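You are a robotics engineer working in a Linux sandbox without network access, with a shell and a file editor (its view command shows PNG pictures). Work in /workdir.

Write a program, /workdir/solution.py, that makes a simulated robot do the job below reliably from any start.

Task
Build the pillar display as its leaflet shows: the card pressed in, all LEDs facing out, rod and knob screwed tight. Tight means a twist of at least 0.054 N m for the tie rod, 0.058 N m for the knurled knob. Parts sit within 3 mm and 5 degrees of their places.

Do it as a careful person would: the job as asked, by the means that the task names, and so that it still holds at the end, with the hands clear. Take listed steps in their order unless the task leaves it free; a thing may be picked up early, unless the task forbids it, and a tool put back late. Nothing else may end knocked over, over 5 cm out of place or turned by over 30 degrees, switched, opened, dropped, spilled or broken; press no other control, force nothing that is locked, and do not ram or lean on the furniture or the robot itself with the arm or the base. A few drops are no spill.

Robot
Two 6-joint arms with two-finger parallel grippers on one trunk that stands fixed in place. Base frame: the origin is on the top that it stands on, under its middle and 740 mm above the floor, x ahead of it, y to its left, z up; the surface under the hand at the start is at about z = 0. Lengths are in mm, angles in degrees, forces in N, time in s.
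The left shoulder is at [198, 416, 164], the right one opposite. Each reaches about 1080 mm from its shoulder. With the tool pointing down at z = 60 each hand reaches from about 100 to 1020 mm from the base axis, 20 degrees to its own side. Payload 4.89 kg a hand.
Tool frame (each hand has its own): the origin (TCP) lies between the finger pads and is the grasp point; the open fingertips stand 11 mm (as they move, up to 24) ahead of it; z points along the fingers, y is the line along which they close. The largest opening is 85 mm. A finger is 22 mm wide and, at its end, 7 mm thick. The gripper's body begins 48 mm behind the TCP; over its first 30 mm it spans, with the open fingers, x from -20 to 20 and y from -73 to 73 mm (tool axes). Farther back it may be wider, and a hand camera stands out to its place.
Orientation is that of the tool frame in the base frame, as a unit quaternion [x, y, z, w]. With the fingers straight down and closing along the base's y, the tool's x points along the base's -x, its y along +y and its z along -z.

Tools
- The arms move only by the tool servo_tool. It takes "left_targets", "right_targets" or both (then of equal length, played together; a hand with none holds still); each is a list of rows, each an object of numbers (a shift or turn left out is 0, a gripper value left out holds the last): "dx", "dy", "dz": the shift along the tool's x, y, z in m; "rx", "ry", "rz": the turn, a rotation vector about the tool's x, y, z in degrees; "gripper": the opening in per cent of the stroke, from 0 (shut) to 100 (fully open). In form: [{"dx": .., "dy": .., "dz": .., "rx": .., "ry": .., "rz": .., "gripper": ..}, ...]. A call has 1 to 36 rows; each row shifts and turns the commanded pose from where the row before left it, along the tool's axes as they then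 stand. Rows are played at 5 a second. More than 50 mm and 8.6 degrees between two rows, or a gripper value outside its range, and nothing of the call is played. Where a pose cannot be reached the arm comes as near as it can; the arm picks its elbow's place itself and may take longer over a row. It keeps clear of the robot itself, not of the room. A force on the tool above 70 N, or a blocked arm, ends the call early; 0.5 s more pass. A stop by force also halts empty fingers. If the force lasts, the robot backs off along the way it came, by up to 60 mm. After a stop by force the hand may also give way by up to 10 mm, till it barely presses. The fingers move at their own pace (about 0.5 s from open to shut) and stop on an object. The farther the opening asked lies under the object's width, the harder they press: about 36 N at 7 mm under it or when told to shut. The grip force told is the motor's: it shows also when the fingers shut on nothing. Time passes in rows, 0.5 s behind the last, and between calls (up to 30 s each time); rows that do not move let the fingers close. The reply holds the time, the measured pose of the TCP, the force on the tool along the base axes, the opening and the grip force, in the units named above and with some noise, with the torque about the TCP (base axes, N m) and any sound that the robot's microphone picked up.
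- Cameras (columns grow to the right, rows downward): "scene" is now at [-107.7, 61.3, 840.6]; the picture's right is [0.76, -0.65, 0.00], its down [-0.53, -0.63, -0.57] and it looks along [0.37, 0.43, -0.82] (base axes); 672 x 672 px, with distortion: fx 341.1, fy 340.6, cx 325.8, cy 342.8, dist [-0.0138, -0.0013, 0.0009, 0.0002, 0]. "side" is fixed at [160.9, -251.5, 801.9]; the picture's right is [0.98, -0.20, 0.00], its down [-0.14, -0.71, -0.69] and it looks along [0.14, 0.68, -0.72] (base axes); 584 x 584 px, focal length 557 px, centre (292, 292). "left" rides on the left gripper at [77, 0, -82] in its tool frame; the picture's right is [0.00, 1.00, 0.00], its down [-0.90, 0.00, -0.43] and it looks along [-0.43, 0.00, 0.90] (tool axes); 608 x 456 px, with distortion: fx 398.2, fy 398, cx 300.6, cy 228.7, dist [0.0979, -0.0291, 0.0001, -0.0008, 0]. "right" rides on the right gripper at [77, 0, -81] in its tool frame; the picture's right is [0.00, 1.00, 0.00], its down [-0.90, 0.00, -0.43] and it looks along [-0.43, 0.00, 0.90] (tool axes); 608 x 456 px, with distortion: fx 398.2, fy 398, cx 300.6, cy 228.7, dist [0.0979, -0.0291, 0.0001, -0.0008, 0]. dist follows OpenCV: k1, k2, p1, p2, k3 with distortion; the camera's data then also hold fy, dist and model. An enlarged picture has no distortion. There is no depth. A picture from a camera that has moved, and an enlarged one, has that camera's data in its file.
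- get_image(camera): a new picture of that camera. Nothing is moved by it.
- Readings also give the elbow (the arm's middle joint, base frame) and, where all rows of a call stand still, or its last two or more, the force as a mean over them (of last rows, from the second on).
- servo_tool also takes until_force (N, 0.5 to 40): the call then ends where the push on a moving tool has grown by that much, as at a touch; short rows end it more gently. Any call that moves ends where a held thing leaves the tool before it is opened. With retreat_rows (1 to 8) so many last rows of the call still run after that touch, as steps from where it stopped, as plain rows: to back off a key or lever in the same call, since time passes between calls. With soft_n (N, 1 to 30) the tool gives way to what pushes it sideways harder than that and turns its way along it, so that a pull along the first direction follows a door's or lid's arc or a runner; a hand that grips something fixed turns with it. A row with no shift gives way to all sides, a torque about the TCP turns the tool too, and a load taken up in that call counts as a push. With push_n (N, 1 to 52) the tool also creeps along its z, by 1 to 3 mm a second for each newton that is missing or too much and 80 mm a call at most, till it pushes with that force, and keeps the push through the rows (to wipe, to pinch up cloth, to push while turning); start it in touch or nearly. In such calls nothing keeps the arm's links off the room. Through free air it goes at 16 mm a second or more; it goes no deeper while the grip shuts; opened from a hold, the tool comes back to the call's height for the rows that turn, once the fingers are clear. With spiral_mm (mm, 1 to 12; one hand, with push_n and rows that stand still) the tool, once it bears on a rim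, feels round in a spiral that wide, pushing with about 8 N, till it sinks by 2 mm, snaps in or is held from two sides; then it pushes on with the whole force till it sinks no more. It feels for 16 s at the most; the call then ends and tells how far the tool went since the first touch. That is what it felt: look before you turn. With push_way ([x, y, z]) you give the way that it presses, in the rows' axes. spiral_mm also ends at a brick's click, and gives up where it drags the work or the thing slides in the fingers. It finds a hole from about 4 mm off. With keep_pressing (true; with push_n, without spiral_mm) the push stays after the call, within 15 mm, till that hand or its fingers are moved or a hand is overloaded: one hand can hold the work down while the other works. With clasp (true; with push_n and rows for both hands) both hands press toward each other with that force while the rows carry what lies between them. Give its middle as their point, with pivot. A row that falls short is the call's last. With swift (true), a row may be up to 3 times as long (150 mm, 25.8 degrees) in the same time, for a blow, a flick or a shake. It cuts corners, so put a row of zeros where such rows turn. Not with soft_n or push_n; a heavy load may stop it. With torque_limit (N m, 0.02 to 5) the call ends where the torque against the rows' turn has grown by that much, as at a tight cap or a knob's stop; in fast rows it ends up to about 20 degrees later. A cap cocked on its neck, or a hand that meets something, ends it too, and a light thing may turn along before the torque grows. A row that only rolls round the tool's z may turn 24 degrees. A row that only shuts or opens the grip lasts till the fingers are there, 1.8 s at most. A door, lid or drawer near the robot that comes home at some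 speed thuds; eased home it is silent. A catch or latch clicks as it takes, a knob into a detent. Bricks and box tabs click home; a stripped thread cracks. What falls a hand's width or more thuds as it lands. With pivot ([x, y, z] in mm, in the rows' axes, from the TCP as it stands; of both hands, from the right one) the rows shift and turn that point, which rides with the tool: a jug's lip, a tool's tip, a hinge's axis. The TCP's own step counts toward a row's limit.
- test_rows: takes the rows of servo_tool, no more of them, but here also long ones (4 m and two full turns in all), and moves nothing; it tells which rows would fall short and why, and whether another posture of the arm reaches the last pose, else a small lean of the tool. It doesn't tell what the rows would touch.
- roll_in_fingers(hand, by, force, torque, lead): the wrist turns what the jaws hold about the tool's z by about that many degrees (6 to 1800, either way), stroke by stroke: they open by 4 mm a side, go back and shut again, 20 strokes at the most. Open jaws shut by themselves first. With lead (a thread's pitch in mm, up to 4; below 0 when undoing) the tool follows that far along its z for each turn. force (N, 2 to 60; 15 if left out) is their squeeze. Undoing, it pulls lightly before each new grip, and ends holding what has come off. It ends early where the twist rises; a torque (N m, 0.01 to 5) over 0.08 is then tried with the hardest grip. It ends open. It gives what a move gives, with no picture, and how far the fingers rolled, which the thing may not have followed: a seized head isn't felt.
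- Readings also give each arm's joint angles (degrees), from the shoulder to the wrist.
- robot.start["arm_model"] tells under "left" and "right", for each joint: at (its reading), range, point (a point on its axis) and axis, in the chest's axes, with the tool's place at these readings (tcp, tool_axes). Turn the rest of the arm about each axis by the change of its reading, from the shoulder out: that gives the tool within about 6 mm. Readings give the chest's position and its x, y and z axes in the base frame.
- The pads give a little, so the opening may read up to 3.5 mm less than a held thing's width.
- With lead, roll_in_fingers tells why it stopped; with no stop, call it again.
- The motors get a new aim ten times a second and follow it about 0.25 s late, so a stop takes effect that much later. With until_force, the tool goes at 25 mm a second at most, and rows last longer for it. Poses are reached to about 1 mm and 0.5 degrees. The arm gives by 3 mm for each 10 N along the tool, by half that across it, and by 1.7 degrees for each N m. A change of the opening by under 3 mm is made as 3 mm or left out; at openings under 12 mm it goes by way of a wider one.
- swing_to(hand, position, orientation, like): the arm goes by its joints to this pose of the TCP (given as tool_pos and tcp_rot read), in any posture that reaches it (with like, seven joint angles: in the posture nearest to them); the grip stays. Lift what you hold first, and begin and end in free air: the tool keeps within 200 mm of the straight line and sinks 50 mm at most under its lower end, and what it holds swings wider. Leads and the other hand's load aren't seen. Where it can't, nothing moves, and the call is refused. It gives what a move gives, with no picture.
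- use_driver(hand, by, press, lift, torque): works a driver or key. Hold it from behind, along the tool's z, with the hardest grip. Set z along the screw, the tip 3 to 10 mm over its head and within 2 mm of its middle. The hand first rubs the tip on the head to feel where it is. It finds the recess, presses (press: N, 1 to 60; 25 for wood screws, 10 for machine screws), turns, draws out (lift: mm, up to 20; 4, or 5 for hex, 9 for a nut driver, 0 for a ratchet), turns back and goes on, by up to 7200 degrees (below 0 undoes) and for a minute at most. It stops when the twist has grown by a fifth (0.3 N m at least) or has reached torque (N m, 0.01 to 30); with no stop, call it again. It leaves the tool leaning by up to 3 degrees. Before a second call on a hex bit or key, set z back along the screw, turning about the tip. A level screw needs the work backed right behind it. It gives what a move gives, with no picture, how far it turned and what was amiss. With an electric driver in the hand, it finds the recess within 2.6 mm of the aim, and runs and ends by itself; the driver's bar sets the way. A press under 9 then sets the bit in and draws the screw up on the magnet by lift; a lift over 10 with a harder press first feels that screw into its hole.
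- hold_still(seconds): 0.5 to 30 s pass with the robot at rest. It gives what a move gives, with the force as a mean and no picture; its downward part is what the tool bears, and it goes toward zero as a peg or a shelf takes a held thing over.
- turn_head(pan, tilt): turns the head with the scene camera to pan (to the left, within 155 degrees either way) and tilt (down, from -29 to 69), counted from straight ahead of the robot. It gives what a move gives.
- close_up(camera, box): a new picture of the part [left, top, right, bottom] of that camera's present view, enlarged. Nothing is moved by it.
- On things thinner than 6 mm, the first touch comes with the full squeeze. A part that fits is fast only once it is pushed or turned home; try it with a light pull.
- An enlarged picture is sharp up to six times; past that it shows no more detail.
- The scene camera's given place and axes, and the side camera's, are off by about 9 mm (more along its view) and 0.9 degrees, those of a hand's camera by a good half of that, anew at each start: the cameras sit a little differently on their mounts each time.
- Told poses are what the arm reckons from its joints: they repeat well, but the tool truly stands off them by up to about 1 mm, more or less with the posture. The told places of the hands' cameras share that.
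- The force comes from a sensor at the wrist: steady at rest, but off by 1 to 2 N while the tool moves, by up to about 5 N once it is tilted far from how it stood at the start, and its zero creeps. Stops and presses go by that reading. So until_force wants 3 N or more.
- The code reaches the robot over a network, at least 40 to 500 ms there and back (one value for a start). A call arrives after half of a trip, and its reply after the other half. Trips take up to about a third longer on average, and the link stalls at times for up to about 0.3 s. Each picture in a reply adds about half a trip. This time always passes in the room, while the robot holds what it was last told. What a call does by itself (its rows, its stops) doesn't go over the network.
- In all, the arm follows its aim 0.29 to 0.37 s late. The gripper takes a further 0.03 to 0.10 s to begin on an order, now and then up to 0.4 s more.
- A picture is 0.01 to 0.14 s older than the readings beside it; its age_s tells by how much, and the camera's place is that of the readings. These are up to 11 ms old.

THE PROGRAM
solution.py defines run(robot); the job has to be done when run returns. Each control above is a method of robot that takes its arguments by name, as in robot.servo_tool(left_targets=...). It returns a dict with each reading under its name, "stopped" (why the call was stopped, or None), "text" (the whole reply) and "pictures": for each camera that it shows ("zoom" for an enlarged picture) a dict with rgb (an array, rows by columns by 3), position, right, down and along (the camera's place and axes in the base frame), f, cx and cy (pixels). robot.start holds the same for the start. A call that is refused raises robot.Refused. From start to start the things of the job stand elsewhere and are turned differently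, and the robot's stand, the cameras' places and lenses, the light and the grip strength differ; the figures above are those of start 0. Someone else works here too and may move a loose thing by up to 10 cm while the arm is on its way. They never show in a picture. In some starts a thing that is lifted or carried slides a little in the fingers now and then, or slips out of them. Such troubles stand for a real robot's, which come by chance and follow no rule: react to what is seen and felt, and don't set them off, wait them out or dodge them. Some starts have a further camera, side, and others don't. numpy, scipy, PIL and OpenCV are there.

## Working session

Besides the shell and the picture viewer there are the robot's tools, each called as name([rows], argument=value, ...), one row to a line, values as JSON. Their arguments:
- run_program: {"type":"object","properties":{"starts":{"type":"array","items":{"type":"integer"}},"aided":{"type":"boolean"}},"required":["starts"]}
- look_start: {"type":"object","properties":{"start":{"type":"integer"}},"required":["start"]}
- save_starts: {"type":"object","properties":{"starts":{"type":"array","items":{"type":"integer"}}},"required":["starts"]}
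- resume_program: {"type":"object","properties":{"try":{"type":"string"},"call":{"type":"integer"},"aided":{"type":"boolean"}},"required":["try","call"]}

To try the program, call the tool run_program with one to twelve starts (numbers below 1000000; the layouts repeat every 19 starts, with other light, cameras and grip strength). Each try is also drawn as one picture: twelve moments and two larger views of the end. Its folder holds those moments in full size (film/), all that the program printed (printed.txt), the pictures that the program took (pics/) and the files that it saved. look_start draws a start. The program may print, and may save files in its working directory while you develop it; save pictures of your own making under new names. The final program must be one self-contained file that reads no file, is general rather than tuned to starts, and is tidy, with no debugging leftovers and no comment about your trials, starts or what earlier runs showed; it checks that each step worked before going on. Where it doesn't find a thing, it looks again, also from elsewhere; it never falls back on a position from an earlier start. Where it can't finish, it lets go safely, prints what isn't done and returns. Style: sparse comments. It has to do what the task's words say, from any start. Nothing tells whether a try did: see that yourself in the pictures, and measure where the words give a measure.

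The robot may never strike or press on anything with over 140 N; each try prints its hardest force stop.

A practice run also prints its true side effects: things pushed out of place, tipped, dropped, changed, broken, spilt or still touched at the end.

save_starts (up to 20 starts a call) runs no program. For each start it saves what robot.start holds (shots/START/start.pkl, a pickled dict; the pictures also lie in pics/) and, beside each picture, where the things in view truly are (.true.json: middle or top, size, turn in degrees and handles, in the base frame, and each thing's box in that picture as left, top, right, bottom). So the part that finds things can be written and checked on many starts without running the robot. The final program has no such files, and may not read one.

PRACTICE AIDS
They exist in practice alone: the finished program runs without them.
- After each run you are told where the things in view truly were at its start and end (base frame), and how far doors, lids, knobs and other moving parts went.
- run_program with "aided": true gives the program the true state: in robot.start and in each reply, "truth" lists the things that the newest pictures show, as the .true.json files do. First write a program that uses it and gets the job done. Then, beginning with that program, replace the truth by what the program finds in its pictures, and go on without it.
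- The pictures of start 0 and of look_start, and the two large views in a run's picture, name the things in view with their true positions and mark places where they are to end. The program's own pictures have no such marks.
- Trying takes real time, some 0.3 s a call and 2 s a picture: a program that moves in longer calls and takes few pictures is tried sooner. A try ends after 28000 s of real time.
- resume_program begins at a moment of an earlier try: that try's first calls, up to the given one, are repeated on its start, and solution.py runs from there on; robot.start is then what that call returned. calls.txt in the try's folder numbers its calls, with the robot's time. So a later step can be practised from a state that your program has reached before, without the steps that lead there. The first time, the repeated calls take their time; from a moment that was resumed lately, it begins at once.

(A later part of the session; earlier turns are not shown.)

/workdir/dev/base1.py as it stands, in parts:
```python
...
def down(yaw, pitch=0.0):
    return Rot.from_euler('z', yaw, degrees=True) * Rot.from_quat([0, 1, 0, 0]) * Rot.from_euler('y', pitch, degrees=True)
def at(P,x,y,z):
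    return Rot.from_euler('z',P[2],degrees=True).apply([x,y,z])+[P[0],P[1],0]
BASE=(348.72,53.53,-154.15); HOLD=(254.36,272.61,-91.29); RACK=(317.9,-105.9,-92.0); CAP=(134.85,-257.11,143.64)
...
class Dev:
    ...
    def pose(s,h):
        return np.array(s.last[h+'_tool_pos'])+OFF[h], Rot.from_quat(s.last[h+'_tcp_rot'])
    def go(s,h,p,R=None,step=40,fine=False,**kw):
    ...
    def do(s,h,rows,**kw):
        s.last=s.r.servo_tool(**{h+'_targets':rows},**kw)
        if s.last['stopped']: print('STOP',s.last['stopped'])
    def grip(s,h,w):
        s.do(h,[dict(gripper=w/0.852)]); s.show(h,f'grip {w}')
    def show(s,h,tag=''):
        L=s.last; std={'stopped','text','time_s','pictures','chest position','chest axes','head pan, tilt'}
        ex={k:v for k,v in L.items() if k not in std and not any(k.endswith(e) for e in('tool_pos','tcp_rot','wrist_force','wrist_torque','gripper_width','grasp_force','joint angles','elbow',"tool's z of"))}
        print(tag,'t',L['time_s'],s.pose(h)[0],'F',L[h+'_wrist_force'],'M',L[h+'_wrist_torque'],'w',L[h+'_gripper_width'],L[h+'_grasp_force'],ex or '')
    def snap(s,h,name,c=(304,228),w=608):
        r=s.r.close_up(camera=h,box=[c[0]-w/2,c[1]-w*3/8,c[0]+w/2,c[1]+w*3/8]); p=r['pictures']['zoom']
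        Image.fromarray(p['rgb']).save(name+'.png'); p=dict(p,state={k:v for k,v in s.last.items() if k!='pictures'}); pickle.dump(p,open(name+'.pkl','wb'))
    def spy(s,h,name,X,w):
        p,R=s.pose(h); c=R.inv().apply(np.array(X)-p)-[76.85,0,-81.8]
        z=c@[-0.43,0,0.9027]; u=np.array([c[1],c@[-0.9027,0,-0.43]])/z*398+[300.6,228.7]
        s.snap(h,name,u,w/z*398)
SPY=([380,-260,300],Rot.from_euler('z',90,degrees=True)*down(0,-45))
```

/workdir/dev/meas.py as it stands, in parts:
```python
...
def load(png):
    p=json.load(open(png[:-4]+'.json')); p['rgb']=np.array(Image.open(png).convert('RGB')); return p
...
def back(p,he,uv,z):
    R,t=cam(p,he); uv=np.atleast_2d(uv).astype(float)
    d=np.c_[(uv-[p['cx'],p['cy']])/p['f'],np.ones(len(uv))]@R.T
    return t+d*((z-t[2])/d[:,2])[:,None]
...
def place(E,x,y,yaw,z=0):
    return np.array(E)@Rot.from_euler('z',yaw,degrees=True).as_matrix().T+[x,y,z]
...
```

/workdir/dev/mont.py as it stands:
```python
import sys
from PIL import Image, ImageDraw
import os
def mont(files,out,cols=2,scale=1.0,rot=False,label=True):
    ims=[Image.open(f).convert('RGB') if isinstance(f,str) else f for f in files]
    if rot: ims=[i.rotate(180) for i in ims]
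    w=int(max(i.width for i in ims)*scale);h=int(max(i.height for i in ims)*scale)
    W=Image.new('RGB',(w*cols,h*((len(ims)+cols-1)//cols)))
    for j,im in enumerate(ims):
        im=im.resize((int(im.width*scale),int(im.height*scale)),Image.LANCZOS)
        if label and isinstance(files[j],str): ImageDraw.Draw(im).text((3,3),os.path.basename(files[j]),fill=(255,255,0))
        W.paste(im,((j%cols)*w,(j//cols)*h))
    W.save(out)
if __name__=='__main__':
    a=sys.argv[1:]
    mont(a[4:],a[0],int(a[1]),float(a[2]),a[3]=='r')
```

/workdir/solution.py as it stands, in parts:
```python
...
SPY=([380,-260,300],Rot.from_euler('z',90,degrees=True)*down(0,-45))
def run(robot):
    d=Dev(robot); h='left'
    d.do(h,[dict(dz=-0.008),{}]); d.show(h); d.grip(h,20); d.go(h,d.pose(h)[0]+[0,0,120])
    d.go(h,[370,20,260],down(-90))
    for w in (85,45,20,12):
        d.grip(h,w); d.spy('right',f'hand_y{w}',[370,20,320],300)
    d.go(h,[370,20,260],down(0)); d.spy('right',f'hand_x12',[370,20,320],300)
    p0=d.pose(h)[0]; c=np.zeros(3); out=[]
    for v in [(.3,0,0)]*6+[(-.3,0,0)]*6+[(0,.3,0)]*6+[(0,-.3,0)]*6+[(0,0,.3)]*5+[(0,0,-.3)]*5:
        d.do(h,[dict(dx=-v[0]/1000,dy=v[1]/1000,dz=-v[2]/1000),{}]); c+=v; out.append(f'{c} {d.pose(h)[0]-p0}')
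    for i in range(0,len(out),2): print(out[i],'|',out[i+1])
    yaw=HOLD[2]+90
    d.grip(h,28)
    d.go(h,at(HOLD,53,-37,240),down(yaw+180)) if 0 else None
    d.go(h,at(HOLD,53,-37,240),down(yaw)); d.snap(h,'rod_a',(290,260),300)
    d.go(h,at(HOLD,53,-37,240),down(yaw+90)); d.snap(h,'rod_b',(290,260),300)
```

resume_program(try="006_start4", call=36)

```text
start 4: the program crashed; ended at 66 s after 6 calls; force stops 0; side effects: none; picture: runs/007_start4/film.png
truly, at the start (base frame, mm): pillar base middle [349.0, 54.0, 21.0], turned -154.0 degrees; corner post middle [224.0, 328.0, 75.0], turned -91.0 degrees; corner post middle [223.0, 273.0, 75.0], turned -91.0 degrees; corner post middle [288.0, 327.0, 75.0], turned -91.0 degrees; corner post middle [287.0, 272.0, 75.0], turned -91.0 degrees; narrow led module middle [237.0, -103.0, 64.0], turned -92.0 degrees; narrow led module middle [291.0, -105.0, 64.0], turned -92.0 degrees; narrow led module middle [345.0, -107.0, 64.0], turned -92.0 degrees; narrow led module middle [399.0, -108.0, 64.0], turned -92.0 degrees; pillar cap middle [135.0, -257.0, 13.0], turned 144.0 degrees; player card middle [286.0, 217.0, 34.0], turned -91.0 degrees; tie rod middle [219.0, 220.0, 83.0], turned -91.0 degrees; knurled knob middle [178.0, -4.0, 9.0], turned -139.0 degrees; pillar leaflet middle [570.0, 154.0, 133.0], turned -88.0 degrees; module holder middle [318.0, -106.0, 14.0], turned -92.0 degrees; post holder middle [255.0, 273.0, 14.0], turned -91.0 degrees
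truly, at the end (base frame, mm): pillar base middle [349.0, 54.0, 21.0], turned -154.0 degrees; corner post middle [224.0, 328.0, 75.0], turned -91.0 degrees; corner post middle [223.0, 273.0, 75.0], turned -91.0 degrees; corner post middle [288.0, 327.0, 75.0], turned -91.0 degrees; corner post middle [287.0, 272.0, 75.0], turned -91.0 degrees; narrow led module middle [237.0, -103.0, 64.0], turned -92.0 degrees; narrow led module middle [291.0, -105.0, 64.0], turned -92.0 degrees; narrow led module middle [345.0, -107.0, 64.0], turned -92.0 degrees; narrow led module middle [399.0, -108.0, 64.0], turned -92.0 degrees; pillar cap middle [135.0, -257.0, 13.0], turned 144.0 degrees; player card middle [356.0, 38.0, 65.0], turned 26.0 degrees; tie rod middle [217.0, 220.0, 83.0], turned -92.0 degrees; knurled knob middle [178.0, -4.0, 9.0], turned -139.0 degrees; module holder middle [318.0, -106.0, 14.0], turned -92.0 degrees; pillar leaflet middle [570.0, 154.0, 133.0], turned -88.0 degrees; side lock middle [359.0, -438.0, 16.0], turned -90.0 degrees
 t 56.6 [356.55  38.08  94.4 ] F [1.5, -0.7, 7.3] M [-0.16, 0.1, 0.03] w 6.8 28.6 
grip 20 t 58.3 [356.55  38.08  94.3 ] F [0.1, -0.2, 0.6] M [0.01, 0.03, 0.02] w 20.0 0.0 {'left_mean force': [0.24, -0.22, 0.75], 'right_mean force': [1.87, 1.5, 1.55]}
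grip 85 t 65.7 [370.25  19.28 259.8 ] F [0.7, -0.6, 0.3] M [0.07, 0.12, -0.01] w 85.2 0.0 {'left_mean force': [0.26, -0.39, 0.18], 'right_mean force': [1.79, 1.53, 1.53]}
Traceback (most recent call last):
  File "solution.py", line 50, in run
    d.grip(h,w); d.spy('right',f'hand_y{w}',[370,20,320],300)
                 ~~~~~^^^^^^^^^^^^^^^^^^^^^^^^^^^^^^^^^^^^^^^
  File "solution.py", line 43, in spy
    s.snap(h,name,u,w/z*398)
    ~~~~~~^^^^^^^^^^^^^^^^^^
  File "solution.py", line 38, in snap
    r=s.r.close_up(camera=h,box=[c[0]-w/2,c[1]-w*3/8,c[0]+w/2,c[1]+w*3/8]); p=r['pictures']['zoom']
Refused: 511.20060008557505 is not a number from 0 to 456
```

```bash
cd /workdir; python3 - <<'E'
s=open('dev/base1.py').read()
s=s.replace("        r=s.r.close_up(camera=h,box=[c[0]","        w=min(w,608); c=(float(np.clip(c[0],w/2,608-w/2)),float(np.clip(c[1],w*3/8,456-w*3/8)))\n        r=s.r.close_up(camera=h,box=[c[0]")
open('dev/base1.py','w').write(s)
t=open('solution.py').read(); t=t[t.index('def run(robot)'):]
t=t.replace("d.go(h,[370,20,260],down(-90))","d.go(h,[370,20,260],down(-90)); d.go('right',[372,-230,330],Rot.from_euler('z',90,degrees=True)*down(0,-50))")
open('solution.py','w').write(s+t)
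E
```

```text
(no output)
```

resume_program(try="006_start4", call=36)

```text
start 4: the program ran to its end; ended at 127 s after 54 calls; force stops 0; side effects: none; picture: runs/008_start4/film.png
truly, at the start (base frame, mm): pillar base middle [349.0, 54.0, 21.0], turned -154.0 degrees; corner post middle [224.0, 328.0, 75.0], turned -91.0 degrees; corner post middle [223.0, 273.0, 75.0], turned -91.0 degrees; corner post middle [288.0, 327.0, 75.0], turned -91.0 degrees; corner post middle [287.0, 272.0, 75.0], turned -91.0 degrees; narrow led module middle [237.0, -103.0, 64.0], turned -92.0 degrees; narrow led module middle [291.0, -105.0, 64.0], turned -92.0 degrees; narrow led module middle [345.0, -107.0, 64.0], turned -92.0 degrees; narrow led module middle [399.0, -108.0, 64.0], turned -92.0 degrees; pillar cap middle [135.0, -257.0, 13.0], turned 144.0 degrees; player card middle [286.0, 217.0, 34.0], turned -91.0 degrees; tie rod middle [219.0, 220.0, 83.0], turned -91.0 degrees; knurled knob middle [178.0, -4.0, 9.0], turned -139.0 degrees; pillar leaflet middle [570.0, 154.0, 133.0], turned -88.0 degrees; module holder middle [318.0, -106.0, 14.0], turned -92.0 degrees; post holder middle [255.0, 273.0, 14.0], turned -91.0 degrees
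truly, at the end (base frame, mm): pillar base middle [349.0, 54.0, 21.0], turned -154.0 degrees; corner post middle [224.0, 328.0, 75.0], turned -91.0 degrees; corner post middle [223.0, 273.0, 75.0], turned -91.0 degrees; corner post middle [288.0, 327.0, 75.0], turned -91.0 degrees; corner post middle [287.0, 272.0, 75.0], turned -91.0 degrees; narrow led module middle [237.0, -103.0, 64.0], turned -92.0 degrees; narrow led module middle [291.0, -105.0, 64.0], turned -92.0 degrees; narrow led module middle [345.0, -107.0, 64.0], turned -92.0 degrees; narrow led module middle [399.0, -108.0, 64.0], turned -92.0 degrees; pillar cap middle [135.0, -257.0, 13.0], turned 144.0 degrees; player card middle [356.0, 38.0, 65.0], turned 26.0 degrees; tie rod middle [217.0, 220.0, 83.0], turned -92.0 degrees; knurled knob middle [178.0, -4.0, 9.0], turned -139.0 degrees; post holder middle [255.0, 273.0, 14.0], turned -91.0 degrees; module holder middle [318.0, -106.0, 14.0], turned -92.0 degrees; side lock middle [359.0, -438.0, 16.0], turned -90.0 degrees
 t 56.6 [356.85  38.08  94.4 ] F [1.7, -1.0, 7.6] M [-0.13, 0.14, 0.02] w 6.8 28.1 
grip 20 t 58.3 [356.75  38.08  94.3 ] F [0.1, -0.2, 0.6] M [0.01, 0.03, 0.02] w 20.0 0.1 {'left_mean force': [0.24, -0.22, 0.75], 'right_mean force': [1.87, 1.5, 1.55]}
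grip 85 t 67.1 [369.95  19.88 260.  ] F [-0.1, 0.2, 0.3] M [-0.04, -0.01, 0.0] w 85.2 0.0 {'left_mean force': [-0.16, -0.16, 0.18], 'right_mean force': [1.33, 1.62, 1.19]}
grip 45 t 68.9 [369.95  19.88 259.9 ] F [-0.1, -0.1, 0.3] M [0.01, -0.01, 0.0] w 45.2 0.1 {'left_mean force': [-0.16, -0.2, 0.16], 'right_mean force': [1.33, 1.62, 1.24]}
grip 20 t 70.6 [369.85  19.88 259.9 ] F [-0.4, 0.0, 0.1] M [-0.02, -0.05, -0.01] w 20.4 0.0 {'left_mean force': [-0.19, -0.17, 0.18], 'right_mean force': [1.33, 1.61, 1.19]}
grip 12 t 72.4 [369.85  19.88 259.9 ] F [-0.2, -0.1, 0.1] M [0.0, -0.03, 0.0] w 12.3 0.0 {'left_mean force': [-0.17, -0.17, 0.18], 'right_mean force': [1.33, 1.62, 1.18]}
[0.3 0.  0. ] [ 1.   0.1 -0.1] | [0.6 0.  0. ] [ 1.   0.1 -0.1]
[0.9 0.  0. ] [ 1.   0.1 -0.2] | [1.2 0.  0. ] [ 2.1  0.2 -0.1]
[1.5 0.  0. ] [ 2.1  0.2 -0.1] | [1.8 0.  0. ] [ 2.1  0.2 -0.1]
[1.5 0.  0. ] [ 2.1  0.2 -0.1] | [1.2 0.  0. ] [ 2.1  0.2 -0.1]
[0.9 0.  0. ] [ 2.1  0.2 -0.1] | [0.6 0.  0. ] [ 0.9  0.1 -0.1]
[0.3 0.  0. ] [ 1.   0.1 -0.1] | [-0.  0.  0.] [ 1.   0.1 -0.1]
[-0.   0.3  0. ] [ 0.9  0.1 -0.1] | [-0.   0.6  0. ] [ 1.   0.1 -0.1]
[-0.   0.9  0. ] [ 0.7  1.2 -0.4] | [-0.   1.2  0. ] [ 0.7  1.2 -0.4]
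[-0.   1.5  0. ] [ 0.7  1.2 -0.4] | [-0.   1.8  0. ] [ 1.   1.9 -0.3]
[-0.   1.5  0. ] [ 1.   1.9 -0.3] | [-0.   1.2  0. ] [ 0.9  1.1 -0.2]
[-0.   0.9  0. ] [ 0.9  1.1 -0.2] | [-0.   0.6  0. ] [ 0.9  1.1 -0.2]
[-0.   0.3  0. ] [ 0.9  0.  -0.3] | [-0. -0.  0.] [ 0.9  0.  -0.3]
[-0.  -0.   0.3] [1.1 0.1 0.7] | [-0.  -0.   0.6] [1.1 0.1 0.7]
[-0.  -0.   0.9] [1.1 0.1 0.7] | [-0.  -0.   1.2] [0.9 0.1 1.7]
[-0.  -0.   1.5] [0.9 0.1 1.7] | [-0.  -0.   1.2] [0.9 0.1 1.7]
[-0.  -0.   0.9] [0.9 0.1 1.7] | [-0.  -0.   0.6] [1.  0.  0.5]
[-0.  -0.   0.3] [1.  0.  0.5] | [-0. -0. -0.] [1.1 0.  0.5]
grip 28 t 120.5 [370.75  19.88 260.  ] F [0.1, -0.5, 0.1] M [0.06, 0.01, 0.0] w 28.3 0.1 {'left_mean force': [0.27, -0.67, 0.17], 'right_mean force': [1.46, 1.5, 1.17]}
```

```bash
cd /workdir; R=runs/008_start4; python3 dev/mont.py /tmp/a.png 3 0.9 r $R/hand_y85.png $R/hand_y45.png $R/hand_y12.png $R/hand_x12.png $R/rod_a.png $R/rod_b.png
cat dev/base1.py > solution.py; cat >> solution.py <<'E'
def run(robot):
    d=Dev(robot); h='left'
    rng=np.random.default_rng(0)
    d.go(h,[370,20,260],down(0))
    p0,R0=d.pose(h); c=np.zeros(3); w=np.zeros(3)
    for name,path in (('up2',[-2,2]),('up5',[-5,5]),('up12',[-12,12]),('up12slow',[-12,3,3,3,3]),('up6ease',[-6,3,2,1]),('up5hold',[-5,0,5,0,0,0]),('up30',[-30,30,0])):
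        E=[]
        for i in range(9):
            c2=rng.uniform(-1,1,3); w2=rng.uniform(-.4,.4,3)*[1,1,1]
            Rc=Rot.from_rotvec(np.radians(w)); Rn=Rot.from_rotvec(np.radians(w2))
            v=Rc.inv().apply(c2-c)/1000; r=np.degrees((Rc.inv()*Rn).as_rotvec())
            rows=[dict(dx=v[0],dy=v[1],dz=v[2],rx=r[0],ry=r[1],rz=r[2])]+[dict(dz=z/1000) for z in path]
            d.do(h,rows); c,w=c2,w2
            p,R=d.pose(h); e1=np.r_[R0.inv().apply(p-p0)-c,np.degrees((R0.inv()*R).as_rotvec())-w]
            d.last=robot.hold_still(seconds=0.5)
            p,R=d.pose(h); E.append(np.r_[R0.inv().apply(p-p0)-c,np.degrees((R0.inv()*R).as_rotvec())-w,e1[:3]])
        E=np.array(E); print(name,'mean',E.mean(0),'sd',E.std(0))
E
```

```text
(no output)
```

run_program(starts=[4])

```text
start 4: the program ran to its end; ended at 190 s after 127 calls; force stops 0; side effects: none; picture: runs/009_start4/film.png
truly, at the start (base frame, mm): pillar base middle [349.0, 54.0, 21.0], turned -154.0 degrees; corner post middle [224.0, 328.0, 75.0], turned -91.0 degrees; corner post middle [223.0, 273.0, 75.0], turned -91.0 degrees; corner post middle [288.0, 327.0, 75.0], turned -91.0 degrees; corner post middle [287.0, 272.0, 75.0], turned -91.0 degrees; narrow led module middle [237.0, -103.0, 64.0], turned -92.0 degrees; narrow led module middle [291.0, -105.0, 64.0], turned -92.0 degrees; narrow led module middle [345.0, -107.0, 64.0], turned -92.0 degrees; narrow led module middle [399.0, -108.0, 64.0], turned -92.0 degrees; pillar cap middle [135.0, -257.0, 13.0], turned 144.0 degrees; player card middle [286.0, 217.0, 34.0], turned -91.0 degrees; tie rod middle [219.0, 220.0, 83.0], turned -91.0 degrees; knurled knob middle [178.0, -4.0, 9.0],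 turned -139.0 degrees; pillar leaflet middle [570.0, 154.0, 133.0], turned -88.0 degrees; module holder middle [318.0, -106.0, 14.0], turned -92.0 degrees; post holder middle [255.0, 273.0, 14.0], turned -91.0 degrees
truly, at the end (base frame, mm): pillar base middle [349.0, 54.0, 21.0], turned -154.0 degrees; corner post middle [224.0, 328.0, 75.0], turned -91.0 degrees; corner post middle [223.0, 273.0, 75.0], turned -91.0 degrees; corner post middle [288.0, 327.0, 75.0], turned -91.0 degrees; corner post middle [287.0, 272.0, 75.0], turned -91.0 degrees; narrow led module middle [237.0, -103.0, 64.0], turned -92.0 degrees; narrow led module middle [291.0, -105.0, 64.0], turned -92.0 degrees; narrow led module middle [345.0, -107.0, 64.0], turned -92.0 degrees; narrow led module middle [399.0, -108.0, 64.0], turned -92.0 degrees; pillar cap middle [135.0, -257.0, 13.0], turned 144.0 degrees; player card middle [286.0, 217.0, 34.0], turned -91.0 degrees; tie rod middle [219.0, 220.0, 83.0], turned -91.0 degrees; knurled knob middle [178.0, -4.0, 9.0], turned -139.0 degrees; module holder middle [318.0, -106.0, 14.0], turned -92.0 degrees; pillar leaflet middle [570.0, 154.0, 133.0], turned -88.0 degrees; post holder middle [255.0, 273.0, 14.0], turned -91.0 degrees
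up2 mean [-0.56 -0.27 -0.5  -0.02 -0.07 -0.01 -0.56 -0.26 -0.48] sd [0.27 0.16 0.28 0.15 0.1  0.19 0.31 0.17 0.28]
up5 mean [-0.64 -0.47 -0.59  0.01  0.03  0.1  -0.64 -0.46 -0.58] sd [0.24 0.22 0.2  0.16 0.18 0.15 0.25 0.21 0.17]
up12 mean [-0.65 -0.17 -0.47  0.04 -0.08  0.09 -0.57 -0.18 -0.56] sd [0.17 0.19 0.23 0.11 0.13 0.18 0.16 0.22 0.32]
up12slow mean [-0.51 -0.26 -0.78  0.2  -0.   -0.02 -0.49 -0.24 -0.63] sd [0.23 0.22 0.29 0.15 0.12 0.12 0.22 0.21 0.28]
up6ease mean [-0.64 -0.19 -0.53  0.11  0.06 -0.02 -0.59 -0.16 -0.48] sd [0.17 0.2  0.24 0.15 0.18 0.11 0.18 0.22 0.26]
up5hold mean [-0.53 -0.28 -0.53  0.15 -0.02  0.13 -0.52 -0.27 -0.53] sd [0.21 0.21 0.26 0.13 0.16 0.11 0.22 0.22 0.26]
up30 mean [-0.31 -0.1  -0.62  0.1  -0.04  0.06 -0.3  -0.11 -0.56] sd [0.22 0.17 0.21 0.09 0.11 0.13 0.21 0.2  0.21]
```

View /tmp/a.png

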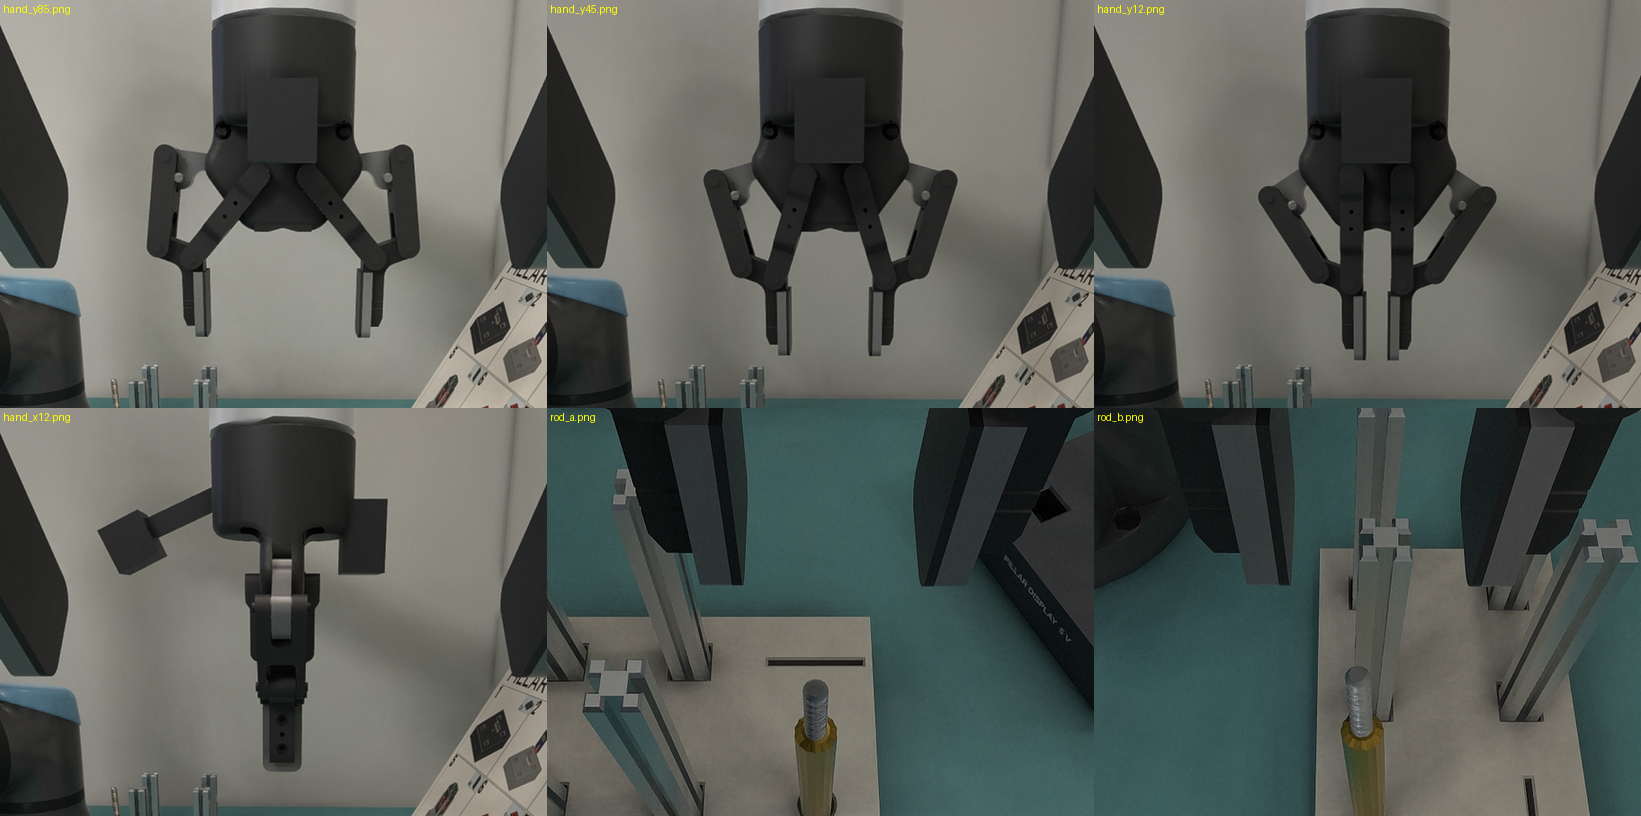

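```bash
cd /workdir; tail -3 runs/008_start4/calls.txt; cat > dev/t.py <<'E'
import sys; sys.path.insert(0,'dev')
from meas import *
he=np.load('dev/he4.npy'); H=(254.36,272.61,-91.29)
for n,uv in (('rod_a',(310,140)),('rod_b',(316,156))):
    p=pickle.load(open(f'runs/008_start4/{n}.pkl','rb'))
    print(place(back(p,he,uv,161)-[H[0],H[1],0],0,0,-H[2]))
E
python3 dev/t.py
cat dev/base1.py > solution.py; cat >> solution.py <<'E'
def run(robot):
    d=Dev(robot); h='left'
    d.go('right',*SPY)
    top=np.array([51.0,-42.0,161]); foot=np.array([55.3,-31.5,4])
    ax=at((0,0,HOLD[2]),*(top-foot)); ax/=np.linalg.norm(ax)
    T=Rot.align_vectors([ax],[[0,0,1]])[0]
    yaw=HOLD[2]+180
    g=at(HOLD,*foot)+ax*122
    d.go(h,g+ax*90,T*down(yaw),fine=True); d.go(h,g,step=15); d.show(h); d.snap(h,'rod_pre',(290,300),300)
    d.grip(h,0); d.snap(h,'rod_grip',(290,300),300)
    d.go(h,g+ax*40,step=10); d.show(h,'lifted')
    d.go(h,g+[0,0,150],down(yaw)); d.go(h,[370,20,280],down(0)); d.show(h)
    d.snap(h,'rod_hand',(290,260),400); d.spy('right','rod_spy0',[370,20,220],200);  d.spy('right','rod_spy1',[370,20,165],60)
    d.go(h,at(BASE,0,0,200),down(BASE[2]+180)); d.go(h,at(BASE,0,0,162),down(BASE[2]+180),fine=True); d.snap(h,'rod_over',(290,220),200)
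    for i in range(8):
        d.do(h,[dict(dz=0.0015),{},{}]); d.show(h,f'in {i}')
        if d.last['left_wrist_force'][2]>5: break
    d.snap(h,'rod_in',(290,220),200)
E
```

```text
88 123.2 s close_up
89 127.0 s servo_tool
90 127.2 s close_up
[[ 51.3325162  -40.57798907 161.        ]]
[[ 51.7531991  -40.99577963 161.        ]]
```

```bash
cd /workdir; sed -i 's/top=np.array(\[51.0,-42.0,161\])/top=np.array([51.5,-40.8,161])/' solution.py
```

```text
(no output)
```

resume_program(try="008_start4", call=89)

```text
start 4: the program ran to its end; ended at 159 s after 25 calls; force stops 0; side effects: pillar rod is still touched; picture: runs/010_start4/film.png
truly, at the start (base frame, mm): pillar base middle [349.0, 54.0, 21.0], turned -154.0 degrees; corner post middle [224.0, 328.0, 75.0], turned -91.0 degrees; corner post middle [223.0, 273.0, 75.0], turned -91.0 degrees; corner post middle [288.0, 327.0, 75.0], turned -91.0 degrees; corner post middle [287.0, 272.0, 75.0], turned -91.0 degrees; narrow led module middle [237.0, -103.0, 64.0], turned -92.0 degrees; narrow led module middle [291.0, -105.0, 64.0], turned -92.0 degrees; narrow led module middle [345.0, -107.0, 64.0], turned -92.0 degrees; narrow led module middle [399.0, -108.0, 64.0], turned -92.0 degrees; pillar cap middle [135.0, -257.0, 13.0], turned 144.0 degrees; player card middle [286.0, 217.0, 34.0], turned -91.0 degrees; tie rod middle [219.0, 220.0, 83.0], turned -91.0 degrees; knurled knob middle [178.0, -4.0, 9.0], turned -139.0 degrees; pillar leaflet middle [570.0, 154.0, 133.0], turned -88.0 degrees; module holder middle [318.0, -106.0, 14.0], turned -92.0 degrees; post holder middle [255.0, 273.0, 14.0], turned -91.0 degrees
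truly, at the end (base frame, mm): pillar base middle [349.0, 54.0, 21.0], turned -154.0 degrees; corner post middle [223.0, 328.0, 75.0], turned -91.0 degrees; corner post middle [222.0, 273.0, 75.0], turned -91.0 degrees; corner post middle [287.0, 327.0, 75.0], turned -91.0 degrees; corner post middle [286.0, 272.0, 75.0], turned -91.0 degrees; narrow led module middle [237.0, -103.0, 64.0], turned -92.0 degrees; narrow led module middle [291.0, -105.0, 64.0], turned -92.0 degrees; narrow led module middle [345.0, -107.0, 64.0], turned -92.0 degrees; narrow led module middle [399.0, -108.0, 64.0], turned -92.0 degrees; pillar cap middle [135.0, -257.0, 13.0], turned 144.0 degrees; player card middle [356.0, 38.0, 65.0], turned 26.0 degrees; tie rod middle [349.0, 54.0, 111.0], turned -155.0 degrees; knurled knob middle [178.0, -4.0, 9.0], turned -139.0 degrees; module holder middle [318.0, -106.0, 14.0], turned -92.0 degrees; pillar leaflet middle [570.0, 154.0, 133.0], turned -88.0 degrees; post holder middle [254.0, 273.0, 14.0], turned -91.0 degrees
  err [ 0.24  0.75 -0.67] [-0.28 -0.11  0.07]
 t 133.2 [213.55 221.08 125.5 ] F [-0.3, -0.7, 0.6] M [0.09, -0.05, 0.02] w 28.3 0.0 
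grip 0 t 134.9 [213.75 221.08 125.6 ] F [1.4, -0.6, 1.1] M [0.02, -0.13, 0.01] w 12.0 28.4 {'left_mean force': [1.02, -0.73, 0.7], 'right_mean force': [1.69, 1.56, 1.7]}
lifted t 137.4 [211.95 221.98 165.9 ] F [0.2, -0.2, -1.2] M [0.02, 0.04, -0.02] w 12.0 29.2 
 t 142.5 [370.15  19.08 280.7 ] F [-0.3, -0.7, -0.8] M [0.07, -0.03, 0.0] w 12.0 28.4 
  err [ 0.03 -0.25  0.4 ] [-0.03  0.11 -0.2 ]
in 0 t 150.2 [348.65  53.28 161.1 ] F [0.2, -0.7, -0.7] M [0.07, 0.03, 0.0] w 12.0 28.8 {'left_mean force': [0.24, -0.74, -0.79], 'right_mean force': [1.74, 1.55, 1.65]}
in 1 t 151.7 [348.65  53.28 159.7 ] F [0.2, -0.5, -0.8] M [0.06, 0.03, 0.01] w 12.0 29.1 {'left_mean force': [0.05, -0.72, -0.62], 'right_mean force': [1.75, 1.54, 1.59]}
in 2 t 153.2 [348.55  53.08 158.5 ] F [-0.3, -0.5, -0.6] M [0.05, -0.01, -0.01] w 12.0 28.4 {'left_mean force': [-0.1, -0.47, -0.81], 'right_mean force': [1.74, 1.6, 1.62]}
in 3 t 154.6 [348.75  53.28 156.5 ] F [0.3, -0.9, -1.0] M [0.1, 0.06, 0.0] w 12.0 28.6 {'left_mean force': [0.14, -0.49, -0.97], 'right_mean force': [1.76, 1.67, 1.6]}
in 4 t 156.0 [348.65  53.48 155.3 ] F [0.3, -0.7, -0.9] M [0.08, 0.07, 0.01] w 12.0 28.8 {'left_mean force': [0.11, -0.48, -1.12], 'right_mean force': [1.73, 1.67, 1.64]}
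in 5 t 157.4 [349.25  53.38 154.6 ] F [2.4, 0.2, 0.7] M [0.09, 0.01, 0.02] w 12.0 29.2 {'left_mean force': [1.83, 0.32, 0.66], 'right_mean force': [1.73, 1.71, 1.63]}
in 6 t 158.9 [349.25  53.38 154.6 ] F [0.3, 0.5, 5.3] M [0.1, 0.0, 0.03] w 12.0 28.8 {'left_mean force': [0.52, 0.45, 5.53], 'right_mean force': [1.73, 1.7, 1.6]}
```

```bash
cd /workdir; R=runs/010_start4; python3 dev/mont.py /tmp/a.png 3 0.85 r $R/rod_pre.png $R/rod_hand.png $R/rod_spy0.png $R/rod_spy1.png $R/rod_over.png $R/rod_in.png; tail -2 $R/calls.txt
cat dev/base1.py > solution.py; cat >> solution.py <<'E'
def run(robot):
    d=Dev(robot); h='left'
    d.show(h)
    for i in range(6):
        d.last=robot.roll_in_fingers(hand=h,by=900,lead=1.0,torque=0.075); d.show(h,f'roll{i}')
        print([l for l in d.last['text'].split('\n') if not l.startswith(('left_','right_','chest','head','time'))], d.last['left_joint angles'], d.last['stopped'])
        if 'twist' in d.last['text'] and i>0: break
    d.spy('right','rod_spy2',at(BASE,0,0,100),240); d.snap(h,'rod_end',(290,260),400)
E
```

```text
113 158.9 s servo_tool
114 159.1 s close_up
```

View /tmp/a.png

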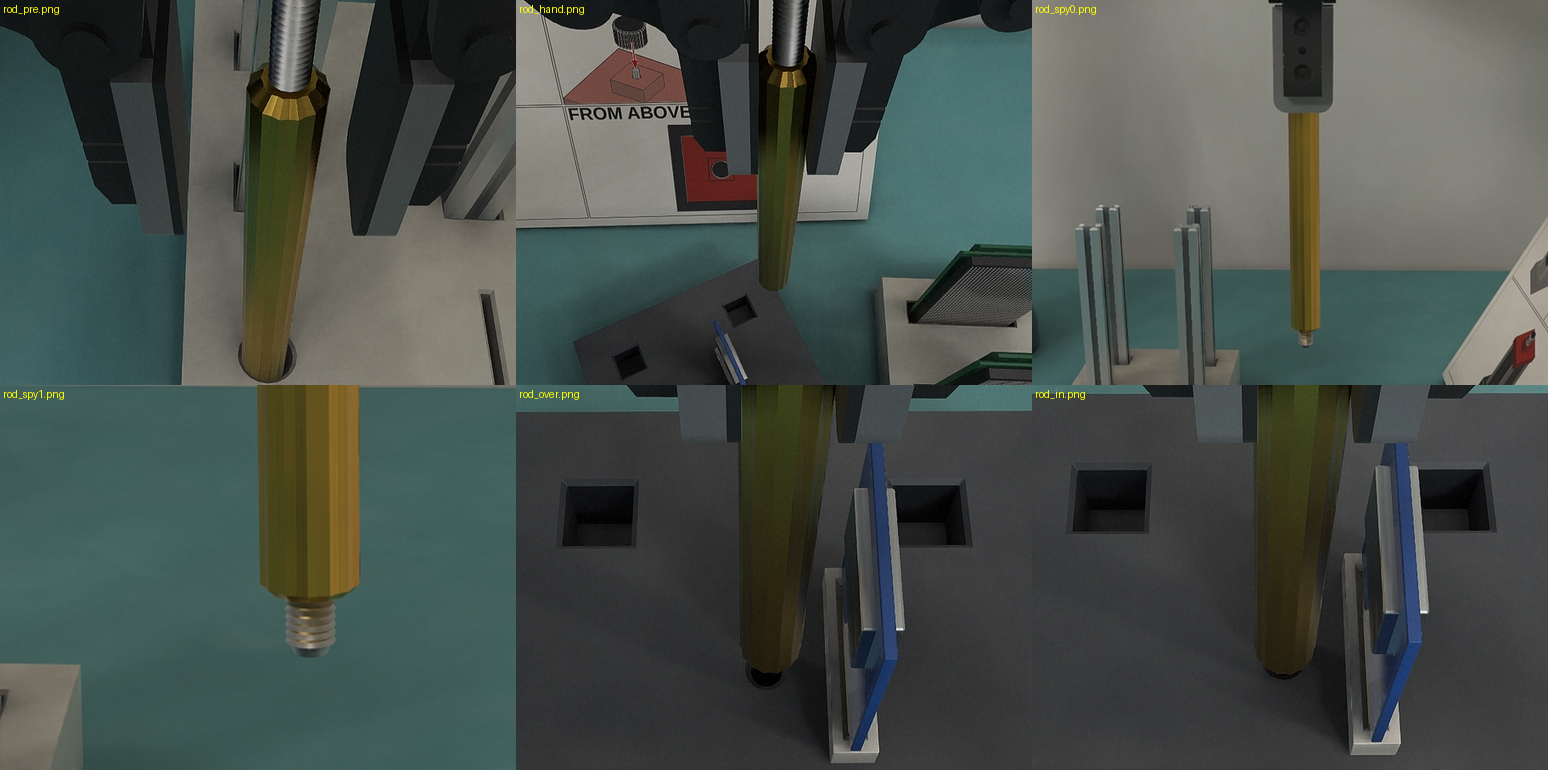

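resume_program(try="010_start4", call=114)

```text
start 4: the program ran to its end; ended at 301 s after 5 calls; force stops 0; side effects: none; picture: runs/011_start4/film.png
truly, at the start (base frame, mm): pillar base middle [349.0, 54.0, 21.0], turned -154.0 degrees; corner post middle [224.0, 328.0, 75.0], turned -91.0 degrees; corner post middle [223.0, 273.0, 75.0], turned -91.0 degrees; corner post middle [288.0, 327.0, 75.0], turned -91.0 degrees; corner post middle [287.0, 272.0, 75.0], turned -91.0 degrees; narrow led module middle [237.0, -103.0, 64.0], turned -92.0 degrees; narrow led module middle [291.0, -105.0, 64.0], turned -92.0 degrees; narrow led module middle [345.0, -107.0, 64.0], turned -92.0 degrees; narrow led module middle [399.0, -108.0, 64.0], turned -92.0 degrees; pillar cap middle [135.0, -257.0, 13.0], turned 144.0 degrees; player card middle [286.0, 217.0, 34.0], turned -91.0 degrees; tie rod middle [219.0, 220.0, 83.0], turned -91.0 degrees; knurled knob middle [178.0, -4.0, 9.0], turned -139.0 degrees; pillar leaflet middle [570.0, 154.0, 133.0], turned -88.0 degrees; module holder middle [318.0, -106.0, 14.0], turned -92.0 degrees; post holder middle [255.0, 273.0, 14.0], turned -91.0 degrees
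truly, at the end (base frame, mm): pillar base middle [349.0, 54.0, 21.0], turned -154.0 degrees; corner post middle [223.0, 328.0, 75.0], turned -91.0 degrees; corner post middle [222.0, 273.0, 75.0], turned -91.0 degrees; corner post middle [287.0, 327.0, 75.0], turned -91.0 degrees; corner post middle [286.0, 272.0, 75.0], turned -91.0 degrees; narrow led module middle [237.0, -103.0, 64.0], turned -92.0 degrees; narrow led module middle [291.0, -105.0, 64.0], turned -92.0 degrees; narrow led module middle [345.0, -107.0, 64.0], turned -92.0 degrees; narrow led module middle [399.0, -108.0, 64.0], turned -92.0 degrees; pillar cap middle [135.0, -257.0, 13.0], turned 144.0 degrees; player card middle [356.0, 38.0, 65.0], turned 26.0 degrees; tie rod middle [349.0, 54.0, 105.0], turned -148.0 degrees; knurled knob middle [178.0, -4.0, 9.0], turned -139.0 degrees; module holder middle [318.0, -106.0, 14.0], turned -92.0 degrees; pillar leaflet middle [570.0, 154.0, 133.0], turned -88.0 degrees; post holder middle [254.0, 273.0, 14.0], turned -91.0 degrees
[0.12, 0.02, 0.02] w 12.0 28.6 {'3.04 times; it has an f, cx and cy of its own': '', 'arm_model': {'left': {'at': [11.05, 1.34, 0.0, 88.01, 89.34, 90.05, 11.05], 'range': [[-170.0, 170.0], [-95.0, 112.0], [0.0, 0.0], [2.0, 164.0], [-66.0, 273.0], [-170.0, 170.0], [-175.0, 175.0]], 'point': [[60.0, 420.0, 0.0], [33.5, 284.6, 0.0], [33.5, 284.6, 0.0], [68.4, 411.2, 424.9], [453.1, 336.1, 429.4], [428.8, 211.4, 429.4], [526.9, 192.3, 329.4]], 'axis': [[0.0, 0.0, -1.0], [0.1917, 0.9814, 0.0], [0.0, 0.0, 0.0], [0.1917, 0.9814, 0.0], [-0.1917, -0.9814, 0.0], [0.9814, -0.1917, -0.0001], [-0.0001, -0.0008, 1.0]], 'slides': [False, False, False, False, False, False, False], 'tcp': [526.9, 192.5, 187.3], 'tool_axes': [[-1.0, 0.0001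, -0.0001], [0.0001, 1.0, 0.0008], [0.0001, 0.0008, -1.0]]}, 'right': {'at': [10.07, 11.1, 0.0, 79.21, 90.33, 89.89, 10.23], 'range': [[-170.0, 170.0], [-95.0, 112.0], [0.0, 0.0], [2.0, 164.0], [-66.0, 273.0], [-170.0, 170.0], [-175.0, 175.0]], 'point': [[60.0, -420.0, 0.0], [35.9, -284.1, 0.0], [35.9, -284.1, 0.0], [139.4, -398.8, 417.1], [525.3, -330.2, 415.0], [503.1, -205.2, 415.0], [601.6, -187.5, 315.0]], 'axis': [[0.0, 0.0, 1.0], [-0.1749, 0.9846, 0.0], [0.0, 0.0, 0.0], [-0.1749, 0.9846, 0.0], [0.1749, -0.9846, 0.0], [-0.9846, -0.1749, -0.0005], [0.0001, 0.002, -1.0]], 'slides': [False, False, False, False, False, False, False], 'tcp': [601.6, -187.2, 173.0], 'tool_axes': [[-1.0, 0.0028, -0.0001], [0.0028, 1.0, 0.002], [0.0001, 0.002, -1.0]]}}}
roll0 t 209.6 [348.85  53.08 152.3 ] F [0.6, -0.6, 0.3] M [0.06, 0.12, -0.02] w 19.2 0.0 {'left_mean force': [0.47, -0.37, -0.2], 'right_mean force': [1.57, 1.7, 1.52], 'fingers rolled': 900.0, 'strokes': 6}
['fingers rolled: 900.0', 'strokes: 6'] [35.1, 1.1, 0.0, 118.5, 119.1, 90.1, -119.2] None
roll1 t 267.0 [349.45  53.18 148.6 ] F [0.1, -0.1, -0.3] M [0.0, 0.02, -0.01] w 19.2 0.1 {'left_mean force': [-0.01, -0.27, -0.14], 'right_mean force': [1.47, 1.8, 1.55], 'fingers rolled': 900.0, 'strokes': 6}
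['fingers rolled: 900.0', 'strokes: 6'] [35.5, 1.4, 0.0, 119.0, 120.2, 90.9, -119.0] None
roll2 t 300.2 [348.95  52.68 147.5 ] F [-0.4, -0.6, 0.1] M [0.07, -0.05, 0.0] w 19.2 0.0 {'left_mean force': [-0.32, -0.54, 0.27], 'right_mean force': [1.41, 1.84, 1.6], 'fingers rolled': 337.0, 'strokes': 4}
['fingers rolled: 337.0', 'strokes: 4', 'stopped: the twist at the wrist rose to the torque asked for'] [35.4, 1.4, 0.0, 119.1, 120.4, 90.7, -57.3] the twist at the wrist rose to the torque asked for
```

```bash
cd /workdir; sed -i "s/std={'stopped',/std={'arm_model','right_mean force','truth','stopped',/" dev/base1.py; tail -5 runs/011_start4/calls.txt
cat dev/base1.py > solution.py; cat >> solution.py <<'E'
def run(robot):
    d=Dev(robot); h='left'
    def tq(n=5):
        v=[]
        for i in range(n):
            d.last=robot.hold_still(seconds=0.5); v.append(d.last['left_wrist_torque'][2])
        return f"{np.mean(v):.3f}+-{np.std(v):.3f} q7 {d.last['left_joint angles'][6]} Fz {d.last['left_mean force'][2]}"
    print('open',tq(10)); print(d.last['text'])
    d.grip(h,0); print('shut',tq())
    for i in range(22):
        d.do(h,[dict(rz=2 if i<10 else 5)]); print(i,tq(3),d.last.get('heard',''))
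E
```

```text
115 209.6 s roll_in_fingers
116 267.0 s roll_in_fingers
117 300.2 s roll_in_fingers
118 300.5 s close_up
119 301.1 s close_up
```

resume_program(try="011_start4", call=117)

```text
start 4: the program ran to its end; ended at 425 s after 104 calls; force stops 0; side effects: pillar rod is still touched; picture: runs/012_start4/film.png
truly, at the start (base frame, mm): pillar base middle [349.0, 54.0, 21.0], turned -154.0 degrees; corner post middle [224.0, 328.0, 75.0], turned -91.0 degrees; corner post middle [223.0, 273.0, 75.0], turned -91.0 degrees; corner post middle [288.0, 327.0, 75.0], turned -91.0 degrees; corner post middle [287.0, 272.0, 75.0], turned -91.0 degrees; narrow led module middle [237.0, -103.0, 64.0], turned -92.0 degrees; narrow led module middle [291.0, -105.0, 64.0], turned -92.0 degrees; narrow led module middle [345.0, -107.0, 64.0], turned -92.0 degrees; narrow led module middle [399.0, -108.0, 64.0], turned -92.0 degrees; pillar cap middle [135.0, -257.0, 13.0], turned 144.0 degrees; player card middle [286.0, 217.0, 34.0], turned -91.0 degrees; tie rod middle [219.0, 220.0, 83.0], turned -91.0 degrees; knurled knob middle [178.0, -4.0, 9.0], turned -139.0 degrees; pillar leaflet middle [570.0, 154.0, 133.0], turned -88.0 degrees; module holder middle [318.0, -106.0, 14.0], turned -92.0 degrees; post holder middle [255.0, 273.0, 14.0], turned -91.0 degrees
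truly, at the end (base frame, mm): pillar base middle [349.0, 54.0, 21.0], turned -154.0 degrees; corner post middle [223.0, 328.0, 75.0], turned -91.0 degrees; corner post middle [222.0, 273.0, 75.0], turned -91.0 degrees; corner post middle [287.0, 327.0, 75.0], turned -91.0 degrees; corner post middle [286.0, 272.0, 75.0], turned -91.0 degrees; narrow led module middle [237.0, -103.0, 64.0], turned -92.0 degrees; narrow led module middle [291.0, -105.0, 64.0], turned -92.0 degrees; narrow led module middle [345.0, -107.0, 64.0], turned -92.0 degrees; narrow led module middle [399.0, -108.0, 64.0], turned -92.0 degrees; pillar cap middle [135.0, -257.0, 13.0], turned 144.0 degrees; player card middle [355.0, 38.0, 65.0], turned 26.0 degrees; tie rod middle [349.0, 54.0, 105.0], turned -155.0 degrees; knurled knob middle [178.0, -4.0, 9.0], turned -139.0 degrees; module holder middle [318.0, -106.0, 14.0], turned -92.0 degrees; pillar leaflet middle [570.0, 154.0, 133.0], turned -88.0 degrees; post holder middle [254.0, 273.0, 14.0], turned -91.0 degrees
open -0.009+-0.003 q7 -57.3 Fz 0.22
time_s: 312.6
left_tool_pos: [348.7, 53.4, 147.3]
left_tcp_rot: [0.724, 0.69, 0.005, -0.002]
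left_wrist_force: [-0.1, -0.1, 0.3]
left_mean force: [-0.3, -0.48, 0.22]
left_wrist_torque: [0.0, -0.01, -0.01]
left_gripper_width: 19.2
left_grasp_force: 0.0
left_joint angles: [35.4, 1.4, 0.0, 119.1, 120.4, 90.7, -57.3]
left_elbow: [65.0, 408.0, 588.9]
right_tool_pos: [379.6, -259.7, 299.8]
right_tcp_rot: [0.654, -0.652, -0.271, -0.271]
right_wrist_force: [1.3, 2.0, 1.5]
right_mean force: [1.45, 1.8, 1.56]
right_wrist_torque: [-0.33, 0.14, 0.13]
right_gripper_width: 85.2
right_grasp_force: 0.0
right_joint angles: [-26.7, -26.7, 0.0, 121.3, 70.2, 50.8, -125.7]
right_elbow: [-107.0, -328.0, 543.9]
chest position: [0.0, -0.0, 164.1]
chest axes: [[1.0, 0.0, 0.0], [0.0, 1.0, 0.0], [0.0, 0.0, 1.0]]
head pan, tilt: [0.6, 66.2]
grip 0 t 313.9 [348.95  52.78 147.4 ] F [-0.1, -0.5, 0.0] M [0.04, -0.03, -0.02] w 11.6 28.9 {'left_mean force': [-0.22, -0.49, 0.32]}
shut -0.016+-0.010 q7 -57.3 Fz 0.37
0 0.047+-0.021 q7 -59.2 Fz 0.15 
1 0.040+-0.022 q7 -61.3 Fz 0.6 
2 0.027+-0.025 q7 -63.0 Fz 0.57 
3 0.043+-0.012 q7 -64.9 Fz 0.53 
4 0.137+-0.017 q7 -66.9 Fz 0.15 
5 0.120+-0.014 q7 -68.9 Fz 0.24 
6 0.093+-0.012 q7 -70.9 Fz 0.27 
7 0.087+-0.009 q7 -72.9 Fz 0.29 
8 0.067+-0.012 q7 -75.1 Fz 0.25 
9 0.057+-0.012 q7 -77.0 Fz 0.66 
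10 0.073+-0.012 q7 -81.9 Fz 0.19 
11 0.083+-0.021 q7 -87.1 Fz 0.23 
12 0.093+-0.012 q7 -92.0 Fz -0.14 
13 0.063+-0.005 q7 -97.0 Fz 0.22 
14 0.040+-0.008 q7 -102.0 Fz 0.11 
15 0.050+-0.008 q7 -107.0 Fz 0.38 
16 0.113+-0.005 q7 -112.1 Fz 0.38 
17 0.090+-0.008 q7 -116.8 Fz 0.29 
18 0.057+-0.009 q7 -121.9 Fz 0.2 
19 0.000+-0.016 q7 -127.1 Fz 0.12 
20 0.083+-0.017 q7 -131.9 Fz 0.49 
21 0.117+-0.005 q7 -137.0 Fz 1.03
```

```bash
cd /workdir; cat dev/base1.py > solution.py; cat >> solution.py <<'E'
def run(robot):
    d=Dev(robot); h='left'
    def tq(n=4):
        v=[d.last['left_wrist_torque'][2]]
        for i in range(n):
            d.last=robot.hold_still(seconds=0.5); v.append(d.last['left_wrist_torque'][2])
        t=[x for x in robot.get_image(camera='left')['truth'] if x['name']=='tie rod'][0]
        return f"{v} q7 {d.last['left_joint angles'][6]} w {d.last['left_gripper_width']} rod {t['yaw']} {t['foot_top_z']}"
    print(robot.get_image(camera='left')['truth'][-5:-3])
    d.last=robot.roll_in_fingers(hand=h,by=250,lead=1.0,torque=0.075); print(d.last['stopped'],tq())
    d.do(h,[dict(rz=-20)]*6)
    d.grip(h,0); print('shut',tq())
    for i in range(22):
        d.do(h,[dict(rz=10 if i<6 else 3,dz=0.00002)]); print(i,tq(3),d.last.get('heard',''))
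E
```

```text
(no output)
```

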